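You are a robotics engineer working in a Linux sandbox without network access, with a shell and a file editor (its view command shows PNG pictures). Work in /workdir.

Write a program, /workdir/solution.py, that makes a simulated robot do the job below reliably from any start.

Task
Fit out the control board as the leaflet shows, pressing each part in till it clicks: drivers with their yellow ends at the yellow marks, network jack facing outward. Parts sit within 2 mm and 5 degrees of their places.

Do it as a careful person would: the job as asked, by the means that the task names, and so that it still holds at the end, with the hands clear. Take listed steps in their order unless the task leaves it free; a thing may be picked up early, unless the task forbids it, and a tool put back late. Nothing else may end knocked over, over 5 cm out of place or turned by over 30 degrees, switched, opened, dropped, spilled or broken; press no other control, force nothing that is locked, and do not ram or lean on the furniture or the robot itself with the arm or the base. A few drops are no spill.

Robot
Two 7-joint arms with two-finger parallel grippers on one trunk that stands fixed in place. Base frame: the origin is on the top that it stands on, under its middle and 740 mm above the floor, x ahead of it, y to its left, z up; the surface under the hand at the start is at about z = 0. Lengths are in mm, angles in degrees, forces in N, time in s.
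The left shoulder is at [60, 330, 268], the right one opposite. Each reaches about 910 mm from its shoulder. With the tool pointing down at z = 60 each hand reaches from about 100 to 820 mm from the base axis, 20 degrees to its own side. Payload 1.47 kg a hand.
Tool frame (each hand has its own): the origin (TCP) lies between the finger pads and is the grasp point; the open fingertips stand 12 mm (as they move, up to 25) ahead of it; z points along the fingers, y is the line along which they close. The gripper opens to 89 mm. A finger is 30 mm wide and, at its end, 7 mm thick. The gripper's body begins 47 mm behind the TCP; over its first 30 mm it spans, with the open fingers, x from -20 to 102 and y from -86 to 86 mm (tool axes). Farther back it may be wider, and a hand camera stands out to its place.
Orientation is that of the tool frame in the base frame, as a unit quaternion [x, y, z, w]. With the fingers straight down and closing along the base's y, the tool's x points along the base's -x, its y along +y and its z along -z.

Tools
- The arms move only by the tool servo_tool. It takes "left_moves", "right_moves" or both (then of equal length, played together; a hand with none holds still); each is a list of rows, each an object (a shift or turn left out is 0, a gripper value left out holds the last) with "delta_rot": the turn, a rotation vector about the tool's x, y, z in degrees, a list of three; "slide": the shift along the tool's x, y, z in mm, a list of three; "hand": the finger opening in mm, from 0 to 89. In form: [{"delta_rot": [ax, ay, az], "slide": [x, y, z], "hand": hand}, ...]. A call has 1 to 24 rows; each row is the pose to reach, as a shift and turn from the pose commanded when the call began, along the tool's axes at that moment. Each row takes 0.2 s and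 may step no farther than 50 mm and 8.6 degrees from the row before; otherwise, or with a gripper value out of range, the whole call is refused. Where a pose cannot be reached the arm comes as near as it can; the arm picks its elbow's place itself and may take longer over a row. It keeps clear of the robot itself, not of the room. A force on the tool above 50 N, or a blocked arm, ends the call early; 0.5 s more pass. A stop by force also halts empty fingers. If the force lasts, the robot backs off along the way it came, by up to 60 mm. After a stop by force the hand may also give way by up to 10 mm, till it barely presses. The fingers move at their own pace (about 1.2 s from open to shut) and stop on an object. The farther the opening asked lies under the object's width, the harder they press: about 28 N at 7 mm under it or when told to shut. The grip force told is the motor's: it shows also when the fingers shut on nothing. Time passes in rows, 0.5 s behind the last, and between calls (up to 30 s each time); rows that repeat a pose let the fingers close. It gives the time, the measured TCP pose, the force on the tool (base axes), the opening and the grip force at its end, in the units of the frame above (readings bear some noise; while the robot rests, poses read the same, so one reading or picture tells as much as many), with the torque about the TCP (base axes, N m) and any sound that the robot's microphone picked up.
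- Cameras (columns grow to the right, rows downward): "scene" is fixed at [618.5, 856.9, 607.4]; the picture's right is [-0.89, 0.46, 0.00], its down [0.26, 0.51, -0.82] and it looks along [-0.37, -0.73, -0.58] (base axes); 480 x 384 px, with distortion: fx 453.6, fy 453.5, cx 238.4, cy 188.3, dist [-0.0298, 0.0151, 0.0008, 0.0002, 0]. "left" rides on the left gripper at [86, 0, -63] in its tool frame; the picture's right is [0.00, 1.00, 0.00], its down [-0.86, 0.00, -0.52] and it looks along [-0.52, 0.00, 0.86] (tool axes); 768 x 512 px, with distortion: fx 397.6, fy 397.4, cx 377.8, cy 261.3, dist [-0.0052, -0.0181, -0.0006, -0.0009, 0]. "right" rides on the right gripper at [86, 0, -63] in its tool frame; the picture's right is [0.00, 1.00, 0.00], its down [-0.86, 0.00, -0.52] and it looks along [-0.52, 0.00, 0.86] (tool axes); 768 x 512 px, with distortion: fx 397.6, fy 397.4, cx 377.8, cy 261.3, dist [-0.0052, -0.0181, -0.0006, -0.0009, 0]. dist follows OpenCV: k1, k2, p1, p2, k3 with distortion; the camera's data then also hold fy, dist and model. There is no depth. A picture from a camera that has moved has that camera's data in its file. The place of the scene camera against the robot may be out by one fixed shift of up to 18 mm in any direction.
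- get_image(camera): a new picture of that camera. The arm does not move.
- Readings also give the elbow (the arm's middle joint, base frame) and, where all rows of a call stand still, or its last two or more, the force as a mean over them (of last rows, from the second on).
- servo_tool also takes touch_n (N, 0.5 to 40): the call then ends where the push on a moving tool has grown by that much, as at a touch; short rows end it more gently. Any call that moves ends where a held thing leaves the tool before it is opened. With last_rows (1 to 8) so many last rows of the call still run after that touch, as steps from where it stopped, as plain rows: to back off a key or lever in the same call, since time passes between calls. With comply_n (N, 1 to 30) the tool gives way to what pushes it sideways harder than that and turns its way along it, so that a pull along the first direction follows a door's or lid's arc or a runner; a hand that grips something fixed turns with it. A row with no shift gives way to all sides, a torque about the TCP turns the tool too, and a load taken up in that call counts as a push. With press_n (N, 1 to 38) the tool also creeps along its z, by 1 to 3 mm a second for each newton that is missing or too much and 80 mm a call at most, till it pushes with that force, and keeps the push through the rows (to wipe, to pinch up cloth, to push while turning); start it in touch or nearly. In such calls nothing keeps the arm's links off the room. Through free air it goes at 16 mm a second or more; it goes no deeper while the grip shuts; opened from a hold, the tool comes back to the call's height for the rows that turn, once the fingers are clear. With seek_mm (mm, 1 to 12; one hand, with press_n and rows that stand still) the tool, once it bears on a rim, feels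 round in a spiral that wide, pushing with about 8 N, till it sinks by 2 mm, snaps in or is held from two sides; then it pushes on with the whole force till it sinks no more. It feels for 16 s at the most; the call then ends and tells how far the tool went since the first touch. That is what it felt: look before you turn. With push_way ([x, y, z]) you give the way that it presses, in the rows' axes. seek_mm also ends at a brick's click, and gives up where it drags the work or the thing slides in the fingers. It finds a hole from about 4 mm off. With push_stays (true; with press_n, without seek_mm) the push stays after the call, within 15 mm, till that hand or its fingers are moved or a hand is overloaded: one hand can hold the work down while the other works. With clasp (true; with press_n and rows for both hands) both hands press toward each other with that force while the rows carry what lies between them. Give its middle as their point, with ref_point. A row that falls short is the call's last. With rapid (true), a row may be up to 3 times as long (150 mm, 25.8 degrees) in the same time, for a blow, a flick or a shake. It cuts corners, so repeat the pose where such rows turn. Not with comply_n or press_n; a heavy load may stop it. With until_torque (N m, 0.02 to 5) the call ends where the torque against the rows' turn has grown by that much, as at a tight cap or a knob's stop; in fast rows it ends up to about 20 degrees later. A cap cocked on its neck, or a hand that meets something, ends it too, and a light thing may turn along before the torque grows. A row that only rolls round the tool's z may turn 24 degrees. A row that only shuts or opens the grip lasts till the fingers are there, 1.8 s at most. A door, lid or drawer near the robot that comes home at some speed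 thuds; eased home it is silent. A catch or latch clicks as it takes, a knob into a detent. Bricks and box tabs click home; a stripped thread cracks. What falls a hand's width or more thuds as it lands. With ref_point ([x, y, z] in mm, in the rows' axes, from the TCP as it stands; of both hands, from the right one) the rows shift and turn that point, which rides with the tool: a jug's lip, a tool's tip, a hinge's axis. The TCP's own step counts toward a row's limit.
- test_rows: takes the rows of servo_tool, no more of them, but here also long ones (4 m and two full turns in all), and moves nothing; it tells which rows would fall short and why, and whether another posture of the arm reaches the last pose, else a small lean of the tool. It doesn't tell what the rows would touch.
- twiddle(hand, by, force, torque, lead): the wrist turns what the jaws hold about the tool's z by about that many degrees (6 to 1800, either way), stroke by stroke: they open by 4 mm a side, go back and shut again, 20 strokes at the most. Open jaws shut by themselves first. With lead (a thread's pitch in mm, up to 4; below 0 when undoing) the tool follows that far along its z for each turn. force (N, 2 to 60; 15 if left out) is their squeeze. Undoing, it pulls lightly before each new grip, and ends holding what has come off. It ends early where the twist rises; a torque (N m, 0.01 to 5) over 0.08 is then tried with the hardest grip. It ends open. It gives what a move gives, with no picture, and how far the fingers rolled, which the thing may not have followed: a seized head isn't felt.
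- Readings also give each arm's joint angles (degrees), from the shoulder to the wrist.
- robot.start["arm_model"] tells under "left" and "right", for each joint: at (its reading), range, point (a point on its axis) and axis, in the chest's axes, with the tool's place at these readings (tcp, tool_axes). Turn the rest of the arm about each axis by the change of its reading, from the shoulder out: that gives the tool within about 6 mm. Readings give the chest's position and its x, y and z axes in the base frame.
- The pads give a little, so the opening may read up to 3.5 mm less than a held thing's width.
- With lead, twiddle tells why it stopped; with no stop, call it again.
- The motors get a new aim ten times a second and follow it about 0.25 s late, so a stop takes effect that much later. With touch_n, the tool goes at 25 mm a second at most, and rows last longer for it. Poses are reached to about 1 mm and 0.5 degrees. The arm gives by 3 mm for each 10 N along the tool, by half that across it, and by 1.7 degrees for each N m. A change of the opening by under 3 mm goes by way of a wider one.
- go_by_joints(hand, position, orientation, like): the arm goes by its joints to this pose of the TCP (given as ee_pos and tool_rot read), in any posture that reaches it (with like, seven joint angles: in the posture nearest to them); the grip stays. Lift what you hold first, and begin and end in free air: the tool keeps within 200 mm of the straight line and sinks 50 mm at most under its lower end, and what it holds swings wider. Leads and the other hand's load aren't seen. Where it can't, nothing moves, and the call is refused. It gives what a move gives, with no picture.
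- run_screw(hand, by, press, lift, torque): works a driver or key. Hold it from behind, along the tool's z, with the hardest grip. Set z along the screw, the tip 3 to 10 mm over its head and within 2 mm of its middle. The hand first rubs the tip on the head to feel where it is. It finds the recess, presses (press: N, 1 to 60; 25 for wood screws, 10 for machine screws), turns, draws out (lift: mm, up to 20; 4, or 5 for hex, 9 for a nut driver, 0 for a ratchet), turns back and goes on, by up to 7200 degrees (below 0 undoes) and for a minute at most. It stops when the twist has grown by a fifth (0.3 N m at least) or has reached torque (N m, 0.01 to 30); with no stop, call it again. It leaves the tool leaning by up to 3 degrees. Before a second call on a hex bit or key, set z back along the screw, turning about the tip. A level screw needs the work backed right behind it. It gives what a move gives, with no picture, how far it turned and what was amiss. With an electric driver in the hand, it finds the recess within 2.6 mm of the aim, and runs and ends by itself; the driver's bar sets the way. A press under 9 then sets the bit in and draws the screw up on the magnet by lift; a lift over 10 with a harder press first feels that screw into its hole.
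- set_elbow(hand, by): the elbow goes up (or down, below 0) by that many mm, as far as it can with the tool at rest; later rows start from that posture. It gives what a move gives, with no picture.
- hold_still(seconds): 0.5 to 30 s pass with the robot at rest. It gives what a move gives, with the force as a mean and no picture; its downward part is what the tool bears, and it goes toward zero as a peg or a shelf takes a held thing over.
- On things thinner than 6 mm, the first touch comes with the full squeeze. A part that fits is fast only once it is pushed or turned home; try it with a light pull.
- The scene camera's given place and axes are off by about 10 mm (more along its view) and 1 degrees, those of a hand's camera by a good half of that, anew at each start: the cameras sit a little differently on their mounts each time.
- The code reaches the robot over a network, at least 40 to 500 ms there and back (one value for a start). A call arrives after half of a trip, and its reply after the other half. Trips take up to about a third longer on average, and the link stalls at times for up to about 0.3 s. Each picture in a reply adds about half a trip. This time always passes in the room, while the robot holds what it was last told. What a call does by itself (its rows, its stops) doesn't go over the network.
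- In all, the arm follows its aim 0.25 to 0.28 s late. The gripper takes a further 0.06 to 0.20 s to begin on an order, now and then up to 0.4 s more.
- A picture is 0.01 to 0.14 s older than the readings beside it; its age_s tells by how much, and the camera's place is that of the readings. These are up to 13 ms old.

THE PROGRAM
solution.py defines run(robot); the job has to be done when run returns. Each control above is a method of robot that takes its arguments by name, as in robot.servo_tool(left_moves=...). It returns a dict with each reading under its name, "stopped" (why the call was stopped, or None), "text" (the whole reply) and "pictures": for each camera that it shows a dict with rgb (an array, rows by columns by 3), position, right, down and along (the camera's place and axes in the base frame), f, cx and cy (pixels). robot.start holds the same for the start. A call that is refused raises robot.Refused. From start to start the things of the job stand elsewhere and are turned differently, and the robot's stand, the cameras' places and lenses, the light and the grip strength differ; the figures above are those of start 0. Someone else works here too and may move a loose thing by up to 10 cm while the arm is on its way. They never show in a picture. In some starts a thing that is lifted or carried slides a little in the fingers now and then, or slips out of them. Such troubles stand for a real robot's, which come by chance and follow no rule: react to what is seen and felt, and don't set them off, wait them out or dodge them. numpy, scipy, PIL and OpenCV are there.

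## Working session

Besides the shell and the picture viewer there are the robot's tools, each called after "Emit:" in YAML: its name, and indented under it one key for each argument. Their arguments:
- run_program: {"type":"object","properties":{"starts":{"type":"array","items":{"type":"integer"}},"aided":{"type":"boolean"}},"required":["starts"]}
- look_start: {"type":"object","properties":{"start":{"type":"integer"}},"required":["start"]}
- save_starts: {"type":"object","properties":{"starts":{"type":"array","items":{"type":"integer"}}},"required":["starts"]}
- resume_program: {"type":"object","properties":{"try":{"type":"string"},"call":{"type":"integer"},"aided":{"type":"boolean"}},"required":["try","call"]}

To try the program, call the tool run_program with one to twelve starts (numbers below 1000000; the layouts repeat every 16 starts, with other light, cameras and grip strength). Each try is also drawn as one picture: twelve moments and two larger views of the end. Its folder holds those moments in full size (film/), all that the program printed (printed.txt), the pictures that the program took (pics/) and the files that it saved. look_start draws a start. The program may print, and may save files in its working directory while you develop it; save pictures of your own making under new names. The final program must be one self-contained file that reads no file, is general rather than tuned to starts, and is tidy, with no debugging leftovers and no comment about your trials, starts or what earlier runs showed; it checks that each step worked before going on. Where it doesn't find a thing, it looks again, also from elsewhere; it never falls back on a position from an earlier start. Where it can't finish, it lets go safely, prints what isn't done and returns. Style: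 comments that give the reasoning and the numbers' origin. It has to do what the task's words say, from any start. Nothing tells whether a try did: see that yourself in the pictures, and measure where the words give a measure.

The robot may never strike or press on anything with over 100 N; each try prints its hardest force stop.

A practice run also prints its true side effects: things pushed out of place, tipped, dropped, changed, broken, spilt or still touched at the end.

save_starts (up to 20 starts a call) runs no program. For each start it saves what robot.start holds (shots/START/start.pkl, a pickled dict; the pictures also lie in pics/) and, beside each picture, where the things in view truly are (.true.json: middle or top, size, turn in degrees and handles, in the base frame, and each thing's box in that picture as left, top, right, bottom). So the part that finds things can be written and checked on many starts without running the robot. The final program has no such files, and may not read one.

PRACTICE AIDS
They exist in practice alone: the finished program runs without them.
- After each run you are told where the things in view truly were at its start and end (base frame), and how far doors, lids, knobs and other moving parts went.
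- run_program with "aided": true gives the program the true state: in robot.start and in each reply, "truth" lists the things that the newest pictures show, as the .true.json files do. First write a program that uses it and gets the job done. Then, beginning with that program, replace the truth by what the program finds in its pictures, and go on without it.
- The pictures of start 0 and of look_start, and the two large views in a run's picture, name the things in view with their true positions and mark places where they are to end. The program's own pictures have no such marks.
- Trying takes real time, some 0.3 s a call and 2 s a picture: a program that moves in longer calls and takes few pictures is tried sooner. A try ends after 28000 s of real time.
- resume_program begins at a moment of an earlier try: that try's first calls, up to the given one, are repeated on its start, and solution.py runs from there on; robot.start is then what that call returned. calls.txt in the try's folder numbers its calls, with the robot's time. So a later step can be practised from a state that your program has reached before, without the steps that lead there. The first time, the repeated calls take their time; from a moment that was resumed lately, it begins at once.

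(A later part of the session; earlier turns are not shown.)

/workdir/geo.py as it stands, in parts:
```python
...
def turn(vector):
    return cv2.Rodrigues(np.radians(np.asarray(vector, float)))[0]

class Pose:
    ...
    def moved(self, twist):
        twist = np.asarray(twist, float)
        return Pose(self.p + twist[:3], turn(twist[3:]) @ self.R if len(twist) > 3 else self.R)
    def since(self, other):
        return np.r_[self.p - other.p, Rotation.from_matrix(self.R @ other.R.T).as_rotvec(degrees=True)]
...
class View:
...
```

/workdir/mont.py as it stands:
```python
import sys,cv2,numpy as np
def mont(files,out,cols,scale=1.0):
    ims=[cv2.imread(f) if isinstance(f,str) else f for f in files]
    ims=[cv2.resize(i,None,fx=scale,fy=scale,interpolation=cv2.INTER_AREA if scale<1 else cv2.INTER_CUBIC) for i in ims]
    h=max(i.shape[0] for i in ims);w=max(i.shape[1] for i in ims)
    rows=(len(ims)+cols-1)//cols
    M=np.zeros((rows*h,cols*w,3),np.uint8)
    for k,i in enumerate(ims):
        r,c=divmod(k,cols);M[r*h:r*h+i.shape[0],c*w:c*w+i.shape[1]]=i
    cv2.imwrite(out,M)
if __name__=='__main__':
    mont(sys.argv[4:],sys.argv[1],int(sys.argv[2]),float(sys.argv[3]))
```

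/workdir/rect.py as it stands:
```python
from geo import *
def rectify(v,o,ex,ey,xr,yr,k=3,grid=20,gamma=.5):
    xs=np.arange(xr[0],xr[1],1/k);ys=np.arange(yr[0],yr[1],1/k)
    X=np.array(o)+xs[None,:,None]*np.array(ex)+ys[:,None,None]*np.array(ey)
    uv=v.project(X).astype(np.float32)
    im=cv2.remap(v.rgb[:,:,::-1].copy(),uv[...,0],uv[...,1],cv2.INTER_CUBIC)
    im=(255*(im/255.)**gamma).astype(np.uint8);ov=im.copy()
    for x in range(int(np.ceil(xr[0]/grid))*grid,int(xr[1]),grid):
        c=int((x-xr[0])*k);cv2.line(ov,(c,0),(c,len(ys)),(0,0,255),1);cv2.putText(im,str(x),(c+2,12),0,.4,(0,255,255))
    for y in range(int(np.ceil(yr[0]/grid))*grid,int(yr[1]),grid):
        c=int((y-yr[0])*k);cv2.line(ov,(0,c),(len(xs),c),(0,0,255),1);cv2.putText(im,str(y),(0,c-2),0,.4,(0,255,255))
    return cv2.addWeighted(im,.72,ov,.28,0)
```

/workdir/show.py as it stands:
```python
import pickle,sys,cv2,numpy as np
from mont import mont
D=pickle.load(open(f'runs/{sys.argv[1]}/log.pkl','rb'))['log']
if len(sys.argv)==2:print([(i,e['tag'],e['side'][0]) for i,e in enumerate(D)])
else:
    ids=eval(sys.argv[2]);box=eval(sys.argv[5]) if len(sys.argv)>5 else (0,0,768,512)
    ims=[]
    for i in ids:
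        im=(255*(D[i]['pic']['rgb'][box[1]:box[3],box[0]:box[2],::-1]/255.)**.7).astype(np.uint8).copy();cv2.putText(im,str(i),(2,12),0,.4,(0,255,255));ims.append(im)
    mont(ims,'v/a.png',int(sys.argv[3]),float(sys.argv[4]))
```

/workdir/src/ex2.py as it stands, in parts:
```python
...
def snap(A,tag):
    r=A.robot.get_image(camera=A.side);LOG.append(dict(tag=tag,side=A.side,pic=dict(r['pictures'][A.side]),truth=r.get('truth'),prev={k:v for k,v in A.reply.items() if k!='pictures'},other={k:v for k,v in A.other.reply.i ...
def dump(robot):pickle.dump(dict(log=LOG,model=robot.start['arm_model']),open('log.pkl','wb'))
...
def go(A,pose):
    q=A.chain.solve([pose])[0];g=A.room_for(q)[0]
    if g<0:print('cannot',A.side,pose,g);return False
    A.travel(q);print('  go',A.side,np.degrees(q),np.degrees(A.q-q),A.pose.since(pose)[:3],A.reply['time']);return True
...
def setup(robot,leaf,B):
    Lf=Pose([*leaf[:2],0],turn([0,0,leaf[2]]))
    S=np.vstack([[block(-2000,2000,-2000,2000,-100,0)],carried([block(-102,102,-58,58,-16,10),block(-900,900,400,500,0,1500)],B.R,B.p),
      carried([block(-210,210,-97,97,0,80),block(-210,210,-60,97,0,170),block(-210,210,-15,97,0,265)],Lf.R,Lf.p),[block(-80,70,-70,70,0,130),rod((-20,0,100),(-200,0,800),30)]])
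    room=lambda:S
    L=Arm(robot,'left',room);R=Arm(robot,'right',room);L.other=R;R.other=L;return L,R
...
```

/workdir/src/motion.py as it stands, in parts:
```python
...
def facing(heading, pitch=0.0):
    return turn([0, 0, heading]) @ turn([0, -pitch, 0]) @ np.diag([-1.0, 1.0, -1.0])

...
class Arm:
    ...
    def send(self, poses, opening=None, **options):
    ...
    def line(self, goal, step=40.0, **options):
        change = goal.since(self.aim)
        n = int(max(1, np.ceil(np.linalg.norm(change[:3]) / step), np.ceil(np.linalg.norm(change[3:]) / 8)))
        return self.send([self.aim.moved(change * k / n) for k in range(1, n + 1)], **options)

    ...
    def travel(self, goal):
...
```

Emit:
run_program:
  starts: [4,5,7,9,10,11]
  aided: true

```text
start 4: the program crashed; ended at 39 s after 27 calls; force stops 0; side effects: none; picture: runs/010_start4/film.png
truly, at the start (base frame, mm): blue motor driver middle [572.0, 487.0, 11.0], turned 150.0 degrees; blue motor driver middle [327.0, 434.0, 11.0], turned 174.0 degrees; blue motor driver middle [584.0, 366.0, 11.0], turned 38.0 degrees; red motor driver middle [293.0, 371.0, 11.0], turned -127.0 degrees; network module middle [392.0, 147.0, 12.0], turned 16.0 degrees; red fuse middle [192.0, 283.0, 2.0], turned 74.0 degrees; blue fuse middle [90.0, 60.0, 2.0], turned -64.0 degrees; fuse cover middle [510.0, 259.0, 13.0], turned 81.0 degrees; terminal block middle [278.0, 128.0, 8.0], turned 46.0 degrees; terminal block middle [359.0, 90.0, 11.0], turned 104.0 degrees; control board leaflet middle [559.0, 6.0, 133.0], turned -134.0 degrees; fuse rack middle [240.0, 76.0, 7.0], turned -128.0 degrees
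truly, at the end (base frame, mm): blue motor driver middle [572.0, 487.0, 11.0], turned 150.0 degrees; blue motor driver middle [327.0, 434.0, 11.0], turned 174.0 degrees; blue motor driver middle [584.0, 366.0, 11.0], turned 38.0 degrees; red motor driver middle [293.0, 371.0, 11.0], turned -127.0 degrees; network module middle [392.0, 147.0, 12.0], turned 16.0 degrees; red fuse middle [192.0, 283.0, 2.0], turned 74.0 degrees; blue fuse middle [90.0, 60.0, 2.0], turned -64.0 degrees; fuse cover middle [510.0, 259.0, 13.0], turned 81.0 degrees; terminal block middle [278.0, 128.0, 8.0], turned 46.0 degrees; terminal block middle [359.0, 90.0, 11.0], turned 104.0 degrees; fuse rack middle [240.0, 76.0, 7.0], turned -128.0 degrees
  go left [-53.5 -27.4   0.  137.6   0.   69.8  66.5] [ 16.5  -1.1 -14.1   0.   -6.8   0.5   6.3] [-0.6 -0.6  0.1] 3.8
cannot survey [196.5 173.5 334. ] [-45. -25. 180.]
Traceback (most recent call last):
  File "solution.py", line 36, in run
    tour(R,lambda c:c[1]<230 and np.hypot(c[0]-60,c[1]+330)<640)
    ~~~~^^^^^^^^^^^^^^^^^^^^^^^^^^^^^^^^^^^^^^^^^^^^^^^^^^^^^^^^
  File "solution.py", line 33, in tour
    see(A,a,'close '+t['name']);h0=np.degrees(np.arctan2(-a.R[1,0],-a.R[0,0]))
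    ~~~^^^^^^^^^^^^^^^^^^^^^^^^
  File "solution.py", line 18, in see
    A.travel(q);note(snap(A,tag))
    ~~~~~~~~^^^
  File "/workdir/src/motion.py", line 229, in travel
    for corner in self.route(goal):
                  ~~~~~~~~~~^^^^^^
  File "/workdir/src/motion.py", line 215, in route
    raise Trouble(f'the {self.side} arm finds no clear way')
motion.Trouble: the right arm finds no clear way

start 5: the program ran to its end; ended at 66 s after 44 calls; force stops 0; side effects: none; picture: runs/010_start5/film.png
truly, at the start (base frame, mm): blue motor driver middle [384.0, 237.0, 11.0], turned -131.0 degrees; blue motor driver middle [275.0, 293.0, 11.0], turned -78.0 degrees; blue motor driver middle [509.0, 241.0, 11.0], turned 113.0 degrees; red motor driver middle [470.0, 176.0, 11.0], turned 158.0 degrees; network module middle [381.0, 97.0, 12.0], turned 16.0 degrees; red fuse middle [277.0, 209.0, 18.0], turned -68.0 degrees; blue fuse middle [218.0, 141.0, 18.0], turned -117.0 degrees; fuse cover middle [351.0, 5.0, 13.0], turned -55.0 degrees; terminal block middle [276.0, 0.0, 11.0], turned 154.0 degrees; terminal block middle [337.0, 105.0, 7.0], turned -51.0 degrees; control board leaflet middle [506.0, -64.0, 133.0], turned -135.0 degrees
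truly, at the end (base frame, mm): blue motor driver middle [384.0, 237.0, 11.0], turned -131.0 degrees; blue motor driver middle [275.0, 293.0, 11.0], turned -78.0 degrees; blue motor driver middle [509.0, 241.0, 11.0], turned 113.0 degrees; red motor driver middle [470.0, 176.0, 11.0], turned 158.0 degrees; network module middle [381.0, 97.0, 12.0], turned 16.0 degrees; red fuse middle [277.0, 209.0, 18.0], turned -68.0 degrees; blue fuse middle [218.0, 141.0, 18.0], turned -117.0 degrees; fuse cover middle [351.0, 5.0, 13.0], turned -55.0 degrees; terminal block middle [276.0, 0.0, 11.0], turned 154.0 degrees; terminal block middle [337.0, 105.0, 7.0], turned -51.0 degrees; fuse rack middle [124.0, 18.0, 7.0], turned -135.0 degrees; control board leaflet middle [506.0, -64.0, 133.0], turned -135.0 degrees
  go left [-53.5 -27.4   0.  137.6  -0.   69.8  66.5] [ 9.  -0.5 -7.7  0.2 -3.6  0.1  3.3] [-0.3 -0.7  0.3] 3.8
cannot survey [196.5 173.5 334. ] [-45. -25. 180.]
cannot right [ 290. -230.  380.] [-160.    0. -180.] -inf
cannot board [275.6 261.9 179.2] [120.  10. 180.]
cannot board [347.1 212.1 157.9] [ 45.   0. 180.]
cannot board [324.1 180.9 182.2] [-45. -15. 180.]
no look {'name': 'blue motor driver', 'centre': [275.0, 293.0, 11.0], 'size': [15.0, 20.0, 22.0], 'yaw': -78.0, 'tilt': 0, 'foot_top_z': [0.0, 22.0]}
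no look {'name': 'blue motor driver', 'centre': [384.0, 237.0, 11.0], 'size': [15.0, 20.0, 22.0], 'yaw': -131.0, 'tilt': 0, 'foot_top_z': [0.0, 22.0]}
no look {'name': 'blue motor driver', 'centre': [509.0, 241.0, 11.0], 'size': [15.0, 20.0, 22.0], 'yaw': 113.0, 'tilt': 0, 'foot_top_z': [0.0, 22.0]}
no look {'name': 'red motor driver', 'centre': [470.0, 176.0, 11.0], 'size': [15.0, 20.0, 22.0], 'yaw': 158.0, 'tilt': 0, 'foot_top_z': [0.0, 22.0]}

start 7: the program crashed; ended at 44 s after 32 calls; force stops 0; side effects: none; picture: runs/010_start7/film.png
truly, at the start (base frame, mm): blue motor driver middle [420.0, 440.0, 11.0], turned 69.0 degrees; blue motor driver middle [304.0, 319.0, 11.0], turned -146.0 degrees; blue motor driver middle [482.0, 314.0, 11.0], turned -100.0 degrees; red motor driver middle [452.0, 275.0, 11.0], turned -129.0 degrees; network module middle [245.0, 405.0, 12.0], turned 13.0 degrees; red fuse middle [287.0, 147.0, 18.0], turned -17.0 degrees; blue fuse middle [370.0, 181.0, 18.0], turned -114.0 degrees; fuse cover middle [188.0, -103.0, 13.0], turned 129.0 degrees; terminal block middle [241.0, 1.0, 11.0], turned -5.0 degrees; terminal block middle [122.0, 166.0, 11.0], turned -135.0 degrees; control board leaflet middle [520.0, -37.0, 133.0], turned -138.0 degrees; fuse rack middle [124.0, 18.0, 7.0], turned -135.0 degrees
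truly, at the end (base frame, mm): blue motor driver middle [420.0, 440.0, 11.0], turned 69.0 degrees; blue motor driver middle [304.0, 319.0, 11.0], turned -146.0 degrees; blue motor driver middle [482.0, 314.0, 11.0], turned -100.0 degrees; red motor driver middle [452.0, 275.0, 11.0], turned -129.0 degrees; network module middle [245.0, 405.0, 12.0], turned 13.0 degrees; red fuse middle [287.0, 147.0, 18.0], turned -17.0 degrees; blue fuse middle [370.0, 181.0, 18.0], turned -114.0 degrees; fuse cover middle [188.0, -103.0, 13.0], turned 129.0 degrees; terminal block middle [241.0, 1.0, 11.0], turned -5.0 degrees; terminal block middle [122.0, 166.0, 11.0], turned -135.0 degrees; fuse rack middle [124.0, 18.0, 7.0], turned -135.0 degrees; control board leaflet middle [520.0, -37.0, 133.0], turned -138.0 degrees
  go left [-53.5 -27.4   0.  137.6   0.   69.8  66.5] [ 3.9  0.2 -3.3 -0.2 -1.6  0.1  1.4] [ 0.2  0.5 -0.3] 3.7
cannot survey [196.5 173.5 334. ] [-45. -25. 180.]
Traceback (most recent call last):
  File "solution.py", line 36, in run
    tour(R,lambda c:c[1]<230 and np.hypot(c[0]-60,c[1]+330)<640)
    ~~~~^^^^^^^^^^^^^^^^^^^^^^^^^^^^^^^^^^^^^^^^^^^^^^^^^^^^^^^^
  File "solution.py", line 35, in tour
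    if b is not None:see(A,b,'pre '+t['name'])
                     ~~~^^^^^^^^^^^^^^^^^^^^^^
  File "solution.py", line 18, in see
    A.travel(q);note(snap(A,tag))
    ~~~~~~~~^^^
  File "/workdir/src/motion.py", line 234, in travel
    raise Trouble(f'the {self.side} arm stopped on its way {miss} {reply["stopped"]}')
motion.Trouble: the right arm stopped on its way [-1.9 -8.2 15.8 -0.   0.  40.6] None

start 9: the program ran to its end; ended at 89 s after 52 calls; force stops 0; side effects: none; picture: runs/010_start9/film.png
truly, at the start (base frame, mm): blue motor driver middle [442.0, 426.0, 11.0], turned -10.0 degrees; blue motor driver middle [514.0, 322.0, 11.0], turned -42.0 degrees; blue motor driver middle [341.0, 401.0, 11.0], turned -39.0 degrees; red motor driver middle [422.0, 377.0, 11.0], turned 86.0 degrees; network module middle [385.0, 436.0, 12.0], turned -63.0 degrees; red fuse middle [451.0, 129.0, 2.0], turned 9.0 degrees; blue fuse middle [415.0, 210.0, 18.0], turned -172.0 degrees; fuse cover middle [398.0, 96.0, 13.0], turned 48.0 degrees; control board leaflet middle [585.0, 21.0, 133.0], turned -136.0 degrees; fuse rack middle [194.0, 88.0, 7.0], turned -135.0 degrees
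truly, at the end (base frame, mm): blue motor driver middle [442.0, 426.0, 11.0], turned -10.0 degrees; blue motor driver middle [514.0, 322.0, 11.0], turned -42.0 degrees; blue motor driver middle [341.0, 401.0, 11.0], turned -39.0 degrees; red motor driver middle [422.0, 377.0, 11.0], turned 86.0 degrees; network module middle [385.0, 436.0, 12.0], turned -63.0 degrees; red fuse middle [451.0, 129.0, 2.0], turned 9.0 degrees; blue fuse middle [415.0, 210.0, 18.0], turned -172.0 degrees; fuse cover middle [398.0, 96.0, 13.0], turned 48.0 degrees; terminal block middle [203.0, 269.0, 11.0], turned -21.0 degrees; control board leaflet middle [585.0, 21.0, 133.0], turned -136.0 degrees; fuse rack middle [194.0, 88.0, 7.0], turned -135.0 degrees
  go left [-53.5 -27.4   0.  137.6  -0.   69.8  66.6] [ 3.8 -0.2 -3.2  0.1 -1.4  0.1  1.2] [ 0.  -1.1  0.4] 4.0
cannot survey [196.5 173.5 334. ] [-45. -25. 180.]
no look {'name': 'terminal block', 'centre': [76.0, -2.0, 11.0], 'size': [16.0, 13.0, 22.0], 'yaw': -30.0, 'tilt': 0, 'foot_top_z': [0.0, 22.0]}
cannot right [ 290. -230.  380.] [-160.    0. -180.] -inf
cannot board [347.1 212.1 157.9] [ 45.   0. 180.]
cannot board [324.1 180.9 182.2] [-45. -15. 180.]
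no look {'name': 'terminal block', 'centre': [203.0, 269.0, 11.0], 'size': [16.0, 13.0, 22.0], 'yaw': -21.0, 'tilt': 0, 'foot_top_z': [0.0, 22.0]}
no look {'name': 'blue fuse', 'centre': [415.0, 210.0, 18.0], 'size': [5.0, 19.0, 19.0], 'yaw': -172.0, 'tilt': 0, 'foot_top_z': [8.0, 27.0]}

start 10: the program ran to its end; ended at 76 s after 56 calls; force stops 0; side effects: none; picture: runs/010_start10/film.png
truly, at the start (base frame, mm): blue motor driver middle [660.0, 323.0, 11.0], turned -11.0 degrees; blue motor driver middle [515.0, 193.0, 11.0], turned -87.0 degrees; blue motor driver middle [638.0, 237.0, 11.0], turned 128.0 degrees; red motor driver middle [529.0, 351.0, 11.0], turned 139.0 degrees; network module middle [527.0, 252.0, 12.0], turned -127.0 degrees; red fuse middle [234.0, 159.0, 9.0], turned -105.0 degrees; blue fuse middle [331.0, 108.0, 8.0], turned 118.0 degrees; fuse cover middle [293.0, 323.0, 13.0], turned 172.0 degrees; terminal block middle [133.0, 237.0, 11.0], turned 43.0 degrees; terminal block middle [422.0, 66.0, 11.0], turned 134.0 degrees; control board leaflet middle [516.0, -42.0, 133.0], turned -139.0 degrees; fuse rack middle [194.0, 88.0, 7.0], turned -135.0 degrees
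truly, at the end (base frame, mm): blue motor driver middle [660.0, 323.0, 11.0], turned -11.0 degrees; blue motor driver middle [515.0, 193.0, 11.0], turned -87.0 degrees; blue motor driver middle [638.0, 237.0, 11.0], turned 128.0 degrees; red motor driver middle [529.0, 351.0, 11.0], turned 139.0 degrees; network module middle [527.0, 252.0, 12.0], turned -127.0 degrees; red fuse middle [234.0, 159.0, 9.0], turned -105.0 degrees; blue fuse middle [331.0, 108.0, 8.0], turned 118.0 degrees; fuse cover middle [293.0, 323.0, 13.0], turned 172.0 degrees; terminal block middle [133.0, 237.0, 11.0], turned 43.0 degrees; terminal block middle [422.0, 66.0, 11.0], turned 134.0 degrees; fuse rack middle [194.0, 88.0, 7.0], turned -135.0 degrees; control board leaflet middle [516.0, -42.0, 133.0], turned -139.0 degrees
  go left [-53.5 -27.4   0.  137.6  -0.   69.8  66.5] [ 4.6 -0.1 -4.   0.1 -1.8 -0.2  1.5] [-0.3  0.6 -0.5] 3.5
cannot survey [196.5 173.5 334. ] [-45. -25. 180.]
cannot right [ 290. -230.  380.] [-160.    0. -180.] -inf
cannot board [275.6 261.9 179.2] [120.  10. 180.]
cannot board [347.1 212.1 157.9] [ 45.   0. 180.]
cannot board [324.1 180.9 182.2] [-45. -15. 180.]
no look {'name': 'terminal block', 'centre': [133.0, 237.0, 11.0], 'size': [16.0, 13.0, 22.0], 'yaw': 43.0, 'tilt': 0, 'foot_top_z': [0.0, 22.0]}

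start 11: the program crashed; ended at 38 s after 29 calls; force stops 0; side effects: none; picture: runs/010_start11/film.png
truly, at the start (base frame, mm): blue motor driver middle [402.0, 186.0, 11.0], turned 3.0 degrees; blue motor driver middle [315.0, 334.0, 11.0], turned 19.0 degrees; blue motor driver middle [419.0, 269.0, 11.0], turned 132.0 degrees; red motor driver middle [334.0, 85.0, 11.0], turned -89.0 degrees; network module middle [373.0, 123.0, 12.0], turned -55.0 degrees; blue fuse middle [168.0, -113.0, 2.0], turned 107.0 degrees; fuse cover middle [244.0, -79.0, 13.0], turned -82.0 degrees; terminal block middle [212.0, -38.0, 11.0], turned -134.0 degrees; terminal block middle [176.0, 207.0, 11.0], turned 106.0 degrees; control board leaflet middle [510.0, 31.0, 133.0], turned -134.0 degrees; fuse rack middle [124.0, 18.0, 7.0], turned -135.0 degrees
truly, at the end (base frame, mm): blue motor driver middle [402.0, 186.0, 11.0], turned 3.0 degrees; blue motor driver middle [315.0, 334.0, 11.0], turned 19.0 degrees; blue motor driver middle [419.0, 269.0, 11.0], turned 132.0 degrees; red motor driver middle [334.0, 85.0, 11.0], turned -89.0 degrees; network module middle [373.0, 123.0, 12.0], turned -55.0 degrees; red fuse middle [15.0, 159.0, 2.0], turned -179.0 degrees; fuse cover middle [244.0, -79.0, 13.0], turned -82.0 degrees; terminal block middle [176.0, 207.0, 11.0], turned 106.0 degrees; fuse rack middle [124.0, 18.0, 7.0], turned -135.0 degrees; control board leaflet middle [510.0, 31.0, 133.0], turned -134.0 degrees
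  go left [-53.5 -27.4   0.  137.6   0.   69.8  66.5] [-0.2 -0.3  0.2  0.2  0.2  0.1 -0.2] [-0.7 -1.5  0.1] 3.6
cannot survey [196.5 173.5 334. ] [-45. -25. 180.]
Traceback (most recent call last):
  File "solution.py", line 36, in run
    tour(R,lambda c:c[1]<230 and np.hypot(c[0]-60,c[1]+330)<640)
    ~~~~^^^^^^^^^^^^^^^^^^^^^^^^^^^^^^^^^^^^^^^^^^^^^^^^^^^^^^^^
  File "solution.py", line 35, in tour
    if b is not None:see(A,b,'pre '+t['name'])
                     ~~~^^^^^^^^^^^^^^^^^^^^^^
  File "solution.py", line 18, in see
    A.travel(q);note(snap(A,tag))
    ~~~~~~~~^^^
  File "/workdir/src/motion.py", line 234, in travel
    raise Trouble(f'the {self.side} arm stopped on its way {miss} {reply["stopped"]}')
motion.Trouble: the right arm stopped on its way [17.3  0.6 15.5 -0.   0.2 53.7] None
```

```bash
cd /workdir; cat > t1.py <<'E'
import pickle,cv2,glob
from rect import *
from mont import mont
np.set_printoptions(precision=1,suppress=True,linewidth=200)
for s in (7,11):
    D=pickle.load(open(f'runs/010_start{s}/log.pkl','rb'))['log']
    for e in D[-3:]:print(s,e['tag'],e['prev']['right_ee_pos'],e['prev']['right_joint angles'])
M={'left':[3.99,1.29,.06,.22,.26,-.11],'right':[-.67,-1.15,14.1,-.05,-.25,-.22]}
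D=pickle.load(open('runs/009_start0/log.pkl','rb'))['log'];E=pickle.load(open('runs/005_start0/log.pkl','rb'))['log']
ims=[]
for e,ex,ey,xr,yr in ((E[35],[1,0,0],[0,0,-1],(-200,100),(-280,30)),(D[9],[1,0,0],[0,0,-1],(-200,100),(-280,30)),(D[0],[1,0,0],[0,0,-1],(-200,100),(-280,30)),(D[1],[0,1,0],[0,0,-1],(-150,150),(-280,30)),(D[1],[0,1,0],[1,0,0],(-150,150),(-150,150)),(D[0],[0,1,0],[1,0,0],(-150,150),(-150,150))):
    v=View(e['pic']);c=M[e['side']];v.pose=v.told*Pose(c[:3],turn(c[3:]));print(v.pose.p)
    ims.append(rectify(v,[0,0,0],ex,ey,xr,yr,2.1))
mont(ims,'v/a.png',3)
E
python t1.py; python mont.py v/b.png 2 1 runs/010_start7/film/11* runs/010_start11/film/11* runs/010_start9/pics/*right.png 2>/dev/null; ls runs/010_start9/pics
```

```text
7 close fuse cover [179.7, -94.2, 114.9] [58.7, -32.5, 5.0, 166.3, 3.6, 45.9, -79.7]
7 pre fuse cover [187.8, -102.1, 93.3] [70.2, -29.4, -11.2, 168.3, -8.2, 41.0, -143.5]
7 close terminal block [116.6, 153.0, 116.2] [82.9, 11.4, 0.4, 122.5, -0.1, 46.0, -156.7]
11 close blue motor driver [394.1, 199.4, 115.3] [52.7, 36.8, 6.6, 84.3, -4.6, 59.2, -59.7]
11 pre blue motor driver [402.5, 186.1, 90.9] [62.3, 37.2, -7.5, 87.9, 5.5, 55.2, 3.5]
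11 close terminal block [194.0, 207.5, 114.3] [86.4, 23.4, -11.6, 106.2, 6.1, 50.9, 71.0]
[334.5 431.5 394.1]
[489.8 286.2 193.1]
[ 216.5 -112.9  473.4]
[270.8  45.5 390.4]
[270.8  45.5 390.4]
[ 216.5 -112.9  473.4]
000_left.json
000_left.png
000_right.json
000_right.png
000_scene.json
000_scene.png
005_right.json
005_right.png
007_right.json
007_right.png
010_right.json
010_right.png
012_right.json
012_right.png
015_right.json
015_right.png
018_right.json
018_right.png
022_right.json
022_right.png
024_right.json
024_right.png
027_right.json
027_right.png
029_left.json
029_left.png
033_left.json
033_left.png
036_left.json
036_left.png
039_left.json
039_left.png
042_left.json
042_left.png
044_left.json
044_left.png
047_left.json
047_left.png
049_left.json
049_left.png
052_left.json
052_left.png
054_left.json
054_left.png
057_left.json
057_left.png
059_left.json
059_left.png
064_left.json
064_left.png
```

View /workdir/v/a.png

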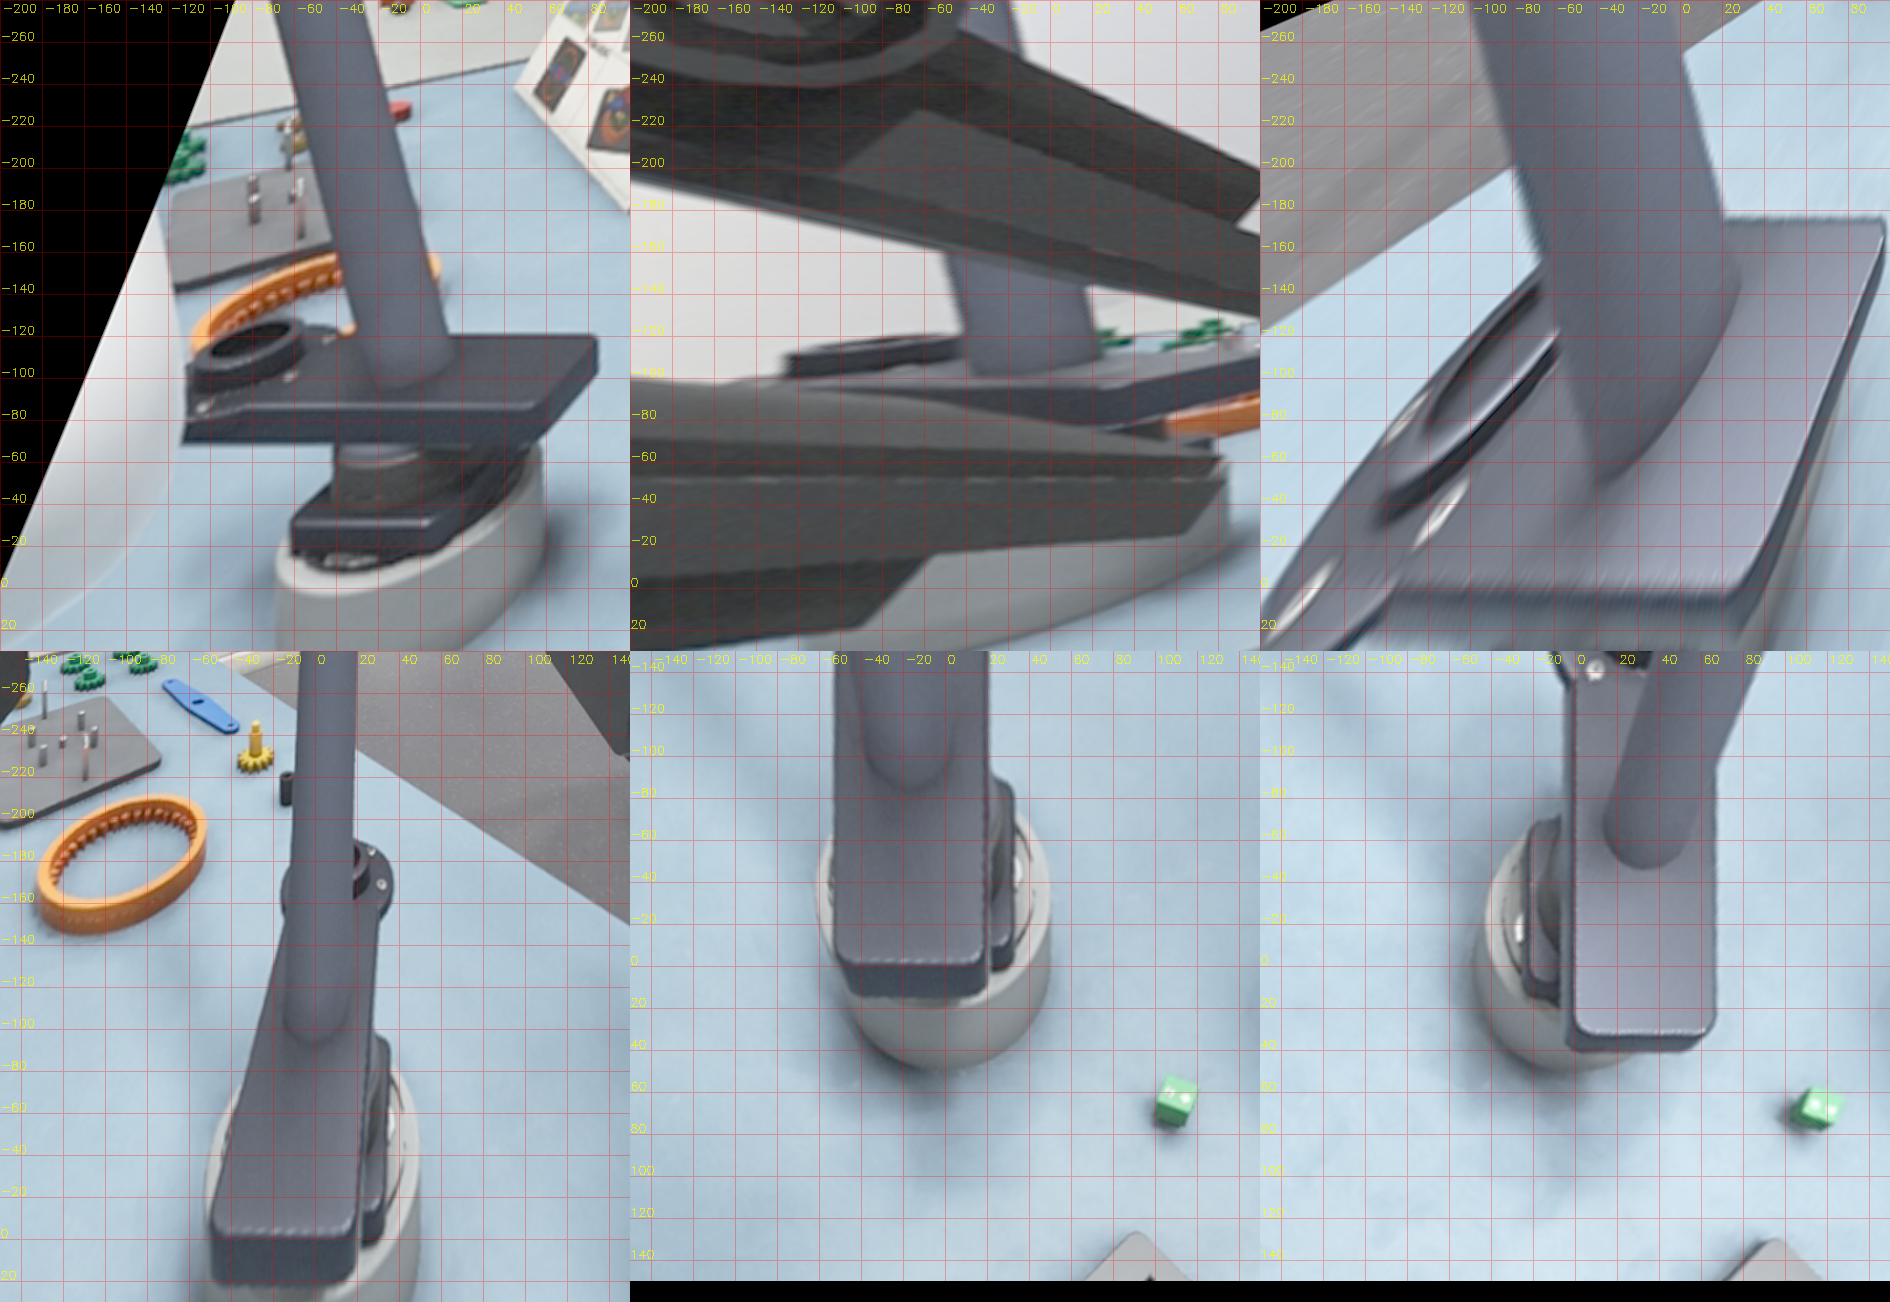

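```bash
cd /workdir; cp solution.py collect.py; tail -3 runs/010_start11/calls.txt runs/010_start7/calls.txt 2>/dev/null || (tail -n3 runs/010_start11/calls.txt; tail -n3 runs/010_start7/calls.txt); cat > solution.py <<'E'
def run(robot):
    print(robot.start['text'][:2500])
E
```

```text
27 36.4 s servo_tool
28 36.4 s get_image
29 37.6 s servo_tool
30 42.0 s servo_tool
31 42.1 s get_image
32 43.8 s servo_tool
```

Emit:
resume_program:
  try: "010_start11"
  call: 29

```text
start 11: the program ran to its end; ended at 38 s after 0 calls; force stops 0; side effects: none; picture: runs/011_start11/film.png
truly, at the start (base frame, mm): blue motor driver middle [402.0, 186.0, 11.0], turned 3.0 degrees; blue motor driver middle [315.0, 334.0, 11.0], turned 19.0 degrees; blue motor driver middle [419.0, 269.0, 11.0], turned 132.0 degrees; red motor driver middle [334.0, 85.0, 11.0], turned -89.0 degrees; network module middle [373.0, 123.0, 12.0], turned -55.0 degrees; blue fuse middle [168.0, -113.0, 2.0], turned 107.0 degrees; fuse cover middle [244.0, -79.0, 13.0], turned -82.0 degrees; terminal block middle [212.0, -38.0, 11.0], turned -134.0 degrees; terminal block middle [176.0, 207.0, 11.0], turned 106.0 degrees; control board leaflet middle [510.0, 31.0, 133.0], turned -134.0 degrees; fuse rack middle [124.0, 18.0, 7.0], turned -135.0 degrees
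truly, at the end (base frame, mm): blue motor driver middle [402.0, 186.0, 11.0], turned 3.0 degrees; blue motor driver middle [315.0, 334.0, 11.0], turned 19.0 degrees; blue motor driver middle [419.0, 269.0, 11.0], turned 132.0 degrees; red motor driver middle [334.0, 85.0, 11.0], turned -89.0 degrees; network module middle [373.0, 123.0, 12.0], turned -55.0 degrees; red fuse middle [15.0, 159.0, 2.0], turned -179.0 degrees; fuse cover middle [244.0, -79.0, 13.0], turned -82.0 degrees; terminal block middle [176.0, 207.0, 11.0], turned 106.0 degrees; fuse rack middle [124.0, 18.0, 7.0], turned -135.0 degrees; control board leaflet middle [510.0, 31.0, 133.0], turned -134.0 degrees
time: 37.6
left_ee_pos: [259.7, 598.3, 260.1]
left_tool_rot: [0.501, 0.866, 0.0, 0.0]
left_ft_force: [-1.2, -0.6, 0.1]
left_wrist_torque: [0.01, -0.01, 0.0]
left_grip_width: 88.5
left_grasp_force: 0.1
left_joint angles: [-53.6, -27.7, 0.2, 137.8, 0.1, 69.9, 66.4]
left_elbow: [6.8, 258.6, 553.5]
right_ee_pos: [193.5, 207.6, 106.6]
right_tool_rot: [0.99, -0.142, -0.001, 0.001]
right_ft_force: [0.3, 0.5, -0.8]
right_wrist_torque: [-0.02, -0.03, 0.0]
right_grip_width: 34.9
right_grasp_force: 0.2
right_joint angles: [88.5, 24.4, -13.9, 106.2, 7.6, 50.3, 87.2]
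right_elbow: [76.2, -164.1, 514.5]
right hand out of reach, approached as far as the arm can: row 3 (row 3: the arm would meet the other arm; short by 1.0 mm and 3.0 degrees)
right joints allow a turn about the tool's z of: [70.0, 0.0]
chest position: [0.1, -0.1, 267.8]
chest axes: [[1.0, 0.0, 0.0], [0.0, 1.0, 0.0], [0.0, 0.0, 1.0]]
```

Emit:
resume_program:
  try: "010_start7"
  call: 32

```text
start 7: the program ran to its end; ended at 44 s after 0 calls; force stops 0; side effects: none; picture: runs/012_start7/film.png
truly, at the start (base frame, mm): blue motor driver middle [420.0, 440.0, 11.0], turned 69.0 degrees; blue motor driver middle [304.0, 319.0, 11.0], turned -146.0 degrees; blue motor driver middle [482.0, 314.0, 11.0], turned -100.0 degrees; red motor driver middle [452.0, 275.0, 11.0], turned -129.0 degrees; network module middle [245.0, 405.0, 12.0], turned 13.0 degrees; red fuse middle [287.0, 147.0, 18.0], turned -17.0 degrees; blue fuse middle [370.0, 181.0, 18.0], turned -114.0 degrees; fuse cover middle [188.0, -103.0, 13.0], turned 129.0 degrees; terminal block middle [241.0, 1.0, 11.0], turned -5.0 degrees; terminal block middle [122.0, 166.0, 11.0], turned -135.0 degrees; control board leaflet middle [520.0, -37.0, 133.0], turned -138.0 degrees; fuse rack middle [124.0, 18.0, 7.0], turned -135.0 degrees
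truly, at the end (base frame, mm): blue motor driver middle [420.0, 440.0, 11.0], turned 69.0 degrees; blue motor driver middle [304.0, 319.0, 11.0], turned -146.0 degrees; blue motor driver middle [482.0, 314.0, 11.0], turned -100.0 degrees; red motor driver middle [452.0, 275.0, 11.0], turned -129.0 degrees; network module middle [245.0, 405.0, 12.0], turned 13.0 degrees; red fuse middle [287.0, 147.0, 18.0], turned -17.0 degrees; blue fuse middle [370.0, 181.0, 18.0], turned -114.0 degrees; fuse cover middle [188.0, -103.0, 13.0], turned 129.0 degrees; terminal block middle [241.0, 1.0, 11.0], turned -5.0 degrees; terminal block middle [122.0, 166.0, 11.0], turned -135.0 degrees; fuse rack middle [124.0, 18.0, 7.0], turned -135.0 degrees; control board leaflet middle [520.0, -37.0, 133.0], turned -138.0 degrees
time: 43.8
left_ee_pos: [260.1, 600.2, 259.7]
left_tool_rot: [0.499, 0.866, -0.001, 0.0]
left_ft_force: [0.4, 0.1, -0.2]
left_wrist_torque: [0.03, 0.01, 0.0]
left_grip_width: 88.8
left_grasp_force: 0.0
left_joint angles: [-49.6, -27.3, -3.2, 137.5, -1.6, 69.9, 68.1]
left_elbow: [1.6, 264.5, 548.9]
right_ee_pos: [120.1, 157.9, 106.8]
right_tool_rot: [-0.264, 0.965, 0.0, 0.0]
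right_ft_force: [0.1, -0.2, 0.3]
right_wrist_torque: [0.01, -0.01, 0.0]
right_grip_width: 35.1
right_grasp_force: 0.0
right_joint angles: [84.4, 13.3, -1.5, 121.7, 0.6, 45.0, -128.0]
right_elbow: [74.2, -210.7, 541.5]
right hand out of reach, approached as far as the arm can: row 5 (row 5: the arm would meet the other arm; short by 3.0 mm and 6.0 degrees)
right joints allow a turn about the tool's z of: [80.0, -20.0]
chest position: [0.1, 0.0, 268.2]
chest axes: [[1.0, 0.0, 0.0], [0.0, 1.0, 0.0], [0.0, 0.0, 1.0]]
```

```bash
cd /workdir; cat > solution.py <<'E'
import sys; sys.path[:0]=['/workdir','/workdir/src']
from ex2 import *
import re
def test(A,poses):
    rows=[]
    for p in poses:
        s=A.aim.inv()*p;rows.append({'slide':s.p.tolist(),'delta_rot':s.since(Pose())[3:].tolist()})
    try:return A.robot.test_rows(**{A.side+'_moves':rows})
    except A.robot.Refused as e:return {'text':'refused '+str(e)}
def ray(A,c,b,tilt,dh,r0=230,st=7,show=False):
    d=np.array([np.cos(np.radians(b)),np.sin(np.radians(b)),0]);R=facing(b+180,tilt)@turn([0,0,dh])
    P=[Pose(np.array([*c,36])+d*(r0-st*k),R) for k in range(23)]
    r=test(A,[P[0].moved([0,0,150])]+P);t=r['text']
    if show:print(r)
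    m=re.search(r'rows? (\d+)',t);why=re.search(r'row \d+: ([^;]*)',t)
    return (r0-st*(int(m.group(1))-2),why.group(1)[-16:] if why else t[:60]) if m else t[:40]
def run(robot):
  try:
    B=Pose([353.6,219.6,15.6],turn([0,0,-135]))
    L,R=setup(robot,(564,23,-134),B)
    R.line(R.aim.moved([0,0,90]));go(R,Pose([280,60,250],facing(160)))
    first=True
    for az in (0,45,90,135):
        L.travel(np.radians([-az,-20,0,110,0,90,90]));print('az',az,np.degrees(L.q))
        R.send([R.aim]);snap(R,'arm');snap_=robot.get_image(camera='scene')
        for tilt in (0,20):
            print(' tilt',tilt,[(b,ray(R,(60,330),b,tilt,0,show=first and b==-70)) for b in (-100,-70,-40,-10)]);first=False
    print('pole')
    for tilt in (0,15,30):
        for dh in (0,90):print(' tilt',tilt,dh,[(b,ray(R,(0,0),b,tilt,dh,190)) for b in (-45,0,35,70,90)])
    print('own')
    for tilt in (0,15,30):print(' tilt',tilt,[(b,ray(R,(60,-330),b,tilt,0,260)) for b in (45,80)])
    go(R,Pose([300,-200,380],facing(-30)));go(L,Pose([330,230,200],facing(150)))
    for tilt in (0,15,30):
        print(' Lown',tilt,[(b,ray(L,(60,330),b,tilt,0,260)) for b in (-70,-40,-10)])
        print(' Lpole',tilt,[(b,ray(L,(0,0),b,tilt,0,190)) for b in (0,35,60)])
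  finally:dump(robot)
E
```

```text
(no output)
```

Emit:
run_program:
  starts: [0]
  aided: true

```text
start 0: the program ran to its end; ended at 62 s after 108 calls; force stops 0; side effects: none; picture: runs/013_start0/film.png
truly, at the start (base frame, mm): blue motor driver middle [485.0, 362.0, 11.0], turned -51.0 degrees; blue motor driver middle [264.0, 372.0, 11.0], turned -111.0 degrees; blue motor driver middle [612.0, 310.0, 11.0], turned -2.0 degrees; red motor driver middle [453.0, 208.0, 11.0], turned 85.0 degrees; network module middle [405.0, 165.0, 12.0], turned 40.0 degrees; red fuse middle [218.0, 269.0, 2.0], turned -104.0 degrees; blue fuse middle [274.0, 286.0, 2.0], turned 57.0 degrees; fuse cover middle [466.0, 129.0, 13.0], turned 66.0 degrees; terminal block middle [72.0, 107.0, 11.0], turned -111.0 degrees; terminal block middle [323.0, 33.0, 11.0], turned 110.0 degrees; control board leaflet middle [564.0, 23.0, 133.0], turned -134.0 degrees
truly, at the end (base frame, mm): blue motor driver middle [485.0, 362.0, 11.0], turned -51.0 degrees; blue motor driver middle [264.0, 372.0, 11.0], turned -111.0 degrees; blue motor driver middle [612.0, 310.0, 11.0], turned -2.0 degrees; red motor driver middle [453.0, 208.0, 11.0], turned 85.0 degrees; network module middle [405.0, 165.0, 12.0], turned 40.0 degrees; red fuse middle [218.0, 269.0, 2.0], turned -104.0 degrees; blue fuse middle [274.0, 286.0, 2.0], turned 57.0 degrees; fuse cover middle [466.0, 129.0, 13.0], turned 66.0 degrees; terminal block middle [72.0, 107.0, 11.0], turned -111.0 degrees; terminal block middle [323.0, 33.0, 11.0], turned 110.0 degrees; fuse rack middle [194.0, 88.0, 7.0], turned -135.0 degrees; control board leaflet middle [564.0, 23.0, 133.0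], turned -134.0 degrees
 135 [-70.4 -32.9 -44.5 108.7 -22.3  95.4 112.7]
 tilt 0 [(-100, (230, "the robot's body")), (-70, (174, 'et the other arm')), (-40, (174, 'et the other arm')), (-10, (167, 'et the other arm'))]
 tilt 20 [(-100, (230, "the robot's body")), (-70, (83, "the robot's body")), (-40, (83, 'et the other arm')), (-10, (97, 'et the other arm'))]
pole
 tilt 0 0 [(-45, (64, "the robot's body")), (0, (64, "the robot's body")), (35, (64, "the robot's body")), (70, (197, 'et the other arm')), (90, (197, 'et the other arm'))]
 tilt 0 90 [(-45, (190, "the robot's body")), (0, (106, "the robot's body")), (35, (113, "the robot's body")), (70, (197, 'et the other arm')), (90, (197, 'et the other arm'))]
 tilt 15 0 [(-45, (43, "the robot's body")), (0, (43, "the robot's body")), (35, (43, "the robot's body")), (70, (197, 'et the other arm')), (90, (197, 'et the other arm'))]
 tilt 15 90 [(-45, (190, "the robot's body")), (0, (106, "the robot's body")), (35, (106, "the robot's body")), (70, (197, 'et the other arm')), (90, (197, 'et the other arm'))]
 tilt 30 0 [(-45, (43, "the robot's body")), (0, (43, "the robot's body")), (35, (43, "the robot's body")), (70, (197, 'et the other arm')), (90, (197, 'et the other arm'))]
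 tilt 30 90 [(-45, (190, "the robot's body")), (0, (92, "the robot's body")), (35, (92, "the robot's body")), (70, (197, 'et the other arm')), (90, (197, 'et the other arm'))]
own
 tilt 0 [(45, (176, "the robot's body")), (80, (176, "the robot's body"))]
 tilt 15 [(45, 'every row is in reach'), (80, 'every row is in reach')]
 tilt 30 [(45, 'every row is in reach'), (80, 'every row is in reach')]
  go right [  28.4  -38.4    0.   125.2    0.    93.2 -121.6] [ 35.7  -4.3 -21.2  -0.7 -14.2   2.7  18.4] [0.4 0.5 0.4] 47.5
  go left [ 20.3 -35.5   0.  153.1  -0.   62.4  -9.7] [ 9.7 -0.1 -8.5 -0.2 -5.9  0.4  5.2] [ 0.  -0.7 -0.3] 57.2
 Lown 0 [(-70, (169, 'at the shoulder)')), (-40, (169, 'at the shoulder)')), (-10, (169, 'at the shoulder)'))]
 Lpole 0 [(0, (64, "the robot's body")), (35, (64, "the robot's body")), (60, (190, 'at the shoulder)'))]
 Lown 15 [(-70, 'every row is in reach'), (-40, 'every row is in reach'), (-10, 'every row is in reach')]
 Lpole 15 [(0, (43, "the robot's body")), (35, (43, "the robot's body")), (60, (190, 'at the shoulder)'))]
 Lown 30 [(-70, 'every row is in reach'), (-40, 'every row is in reach'), (-10, 'every row is in reach')]
 Lpole 30 [(0, (43, "the robot's body")), (35, (43, "the robot's body")), (60, (190, 'at the shoulder)'))]
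```

```bash
cd /workdir; head -14 runs/013_start0/printed.txt | cut -c1-900; python show.py 013_start0 "range(4)" 2 1
```

```text
  go right [ 60.6  -4.9   0.  118.7   0.   66.1  80.6] [-15.4  -0.2  14.9  -0.    1.5   0.2  -1. ] [-0.5  0.3  0.4] 8.5
az 0 [ -9.5 -20.1   7.6 109.8   2.4  90.3  87.4]
{'stopped': None, 'text': 'right hand would fall short: row 11, 12, 13, 14, 15, 16, 17, 18, 19, 20, 21, 22, 23, 24 (row 11: the arm would meet the other arm; short by 6.0 mm and 0.0 degrees; no clear posture reaches the last pose from here)', 'right hand would fall short': 'row 11, 12, 13, 14, 15, 16, 17, 18, 19, 20, 21, 22, 23, 24 (row 11: the arm would meet the other arm; short by 6.0 mm and 0.0 degrees; no clear posture reaches the last pose from here)', 'truth': [{'name': 'blue motor driver', 'centre': [485.0, 362.0, 11.0], 'size': [15.0, 20.0, 22.0], 'yaw': -51.0, 'tilt': 0, 'foot_top_z': [0.0, 22.0]}, {'name': 'blue motor driver', 'centre': [264.0, 372.0, 11.0], 'size': [15.0, 20.0, 22.0], 'yaw': -111.0, 'tilt': 0, 'foot_top_z': [0.0, 22.0]}, {'name': 'blue motor driver', 'centre': [612.0, 310.0, 11.0], 'size': [15.0, 20.0, 22.0], 'yaw': -2.0, 'tilt': 0, 'foot_top_z': [0.0, 22.0]},
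 tilt 0 [(-100, (230, "the robot's body")), (-70, (167, 'et the other arm')), (-40, (132, 'et the other arm')), (-10, (125, 'et the other arm'))]
 tilt 20 [(-100, (230, "the robot's body")), (-70, (90, 'et the other arm')), (-40, (83, "the robot's body")), (-10, (90, "the robot's body"))]
az 45 [-29.3 -20.4 -12.3 109.8  -4.3  90.2  94.4]
 tilt 0 [(-100, (230, "the robot's body")), (-70, (174, 'et the other arm')), (-40, (160, 'et the other arm')), (-10, (132, 'et the other arm'))]
 tilt 20 [(-100, (230, "the robot's body")), (-70, (90, 'et the other arm')), (-40, (90, 'et the other arm')), (-10, (90, "the robot's body"))]
az 90 [-49.4 -24.3 -30.5 109.6 -11.9  91.7 101.9]
 tilt 0 [(-100, (230, "the robot's body")), (-70, (167, 'et the other arm')), (-40, (174, 'et the other arm')), (-10, (153, 'et the other arm'))]
 tilt 20 [(-100, (230, "the robot's body")), (-70, (83, "the robot's body")), (-40, (90, 'et the other arm')), (-10, (90, "the robot's body"))]
az 135 [-70.4 -32.9 -44.5 108.7 -22.3  95.4 112.7]
 tilt 0 [(-100, (230, "the robot's body")), (-70, (174, 'et the other arm')), (-40, (174, 'et the other arm')), (-10, (167, 'et the other arm'))]
 tilt 20 [(-100, (230, "the robot's body")), (-70, (83, "the robot's body")), (-40, (83, 'et the other arm')), (-10, (97, 'et the other arm'))]
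```

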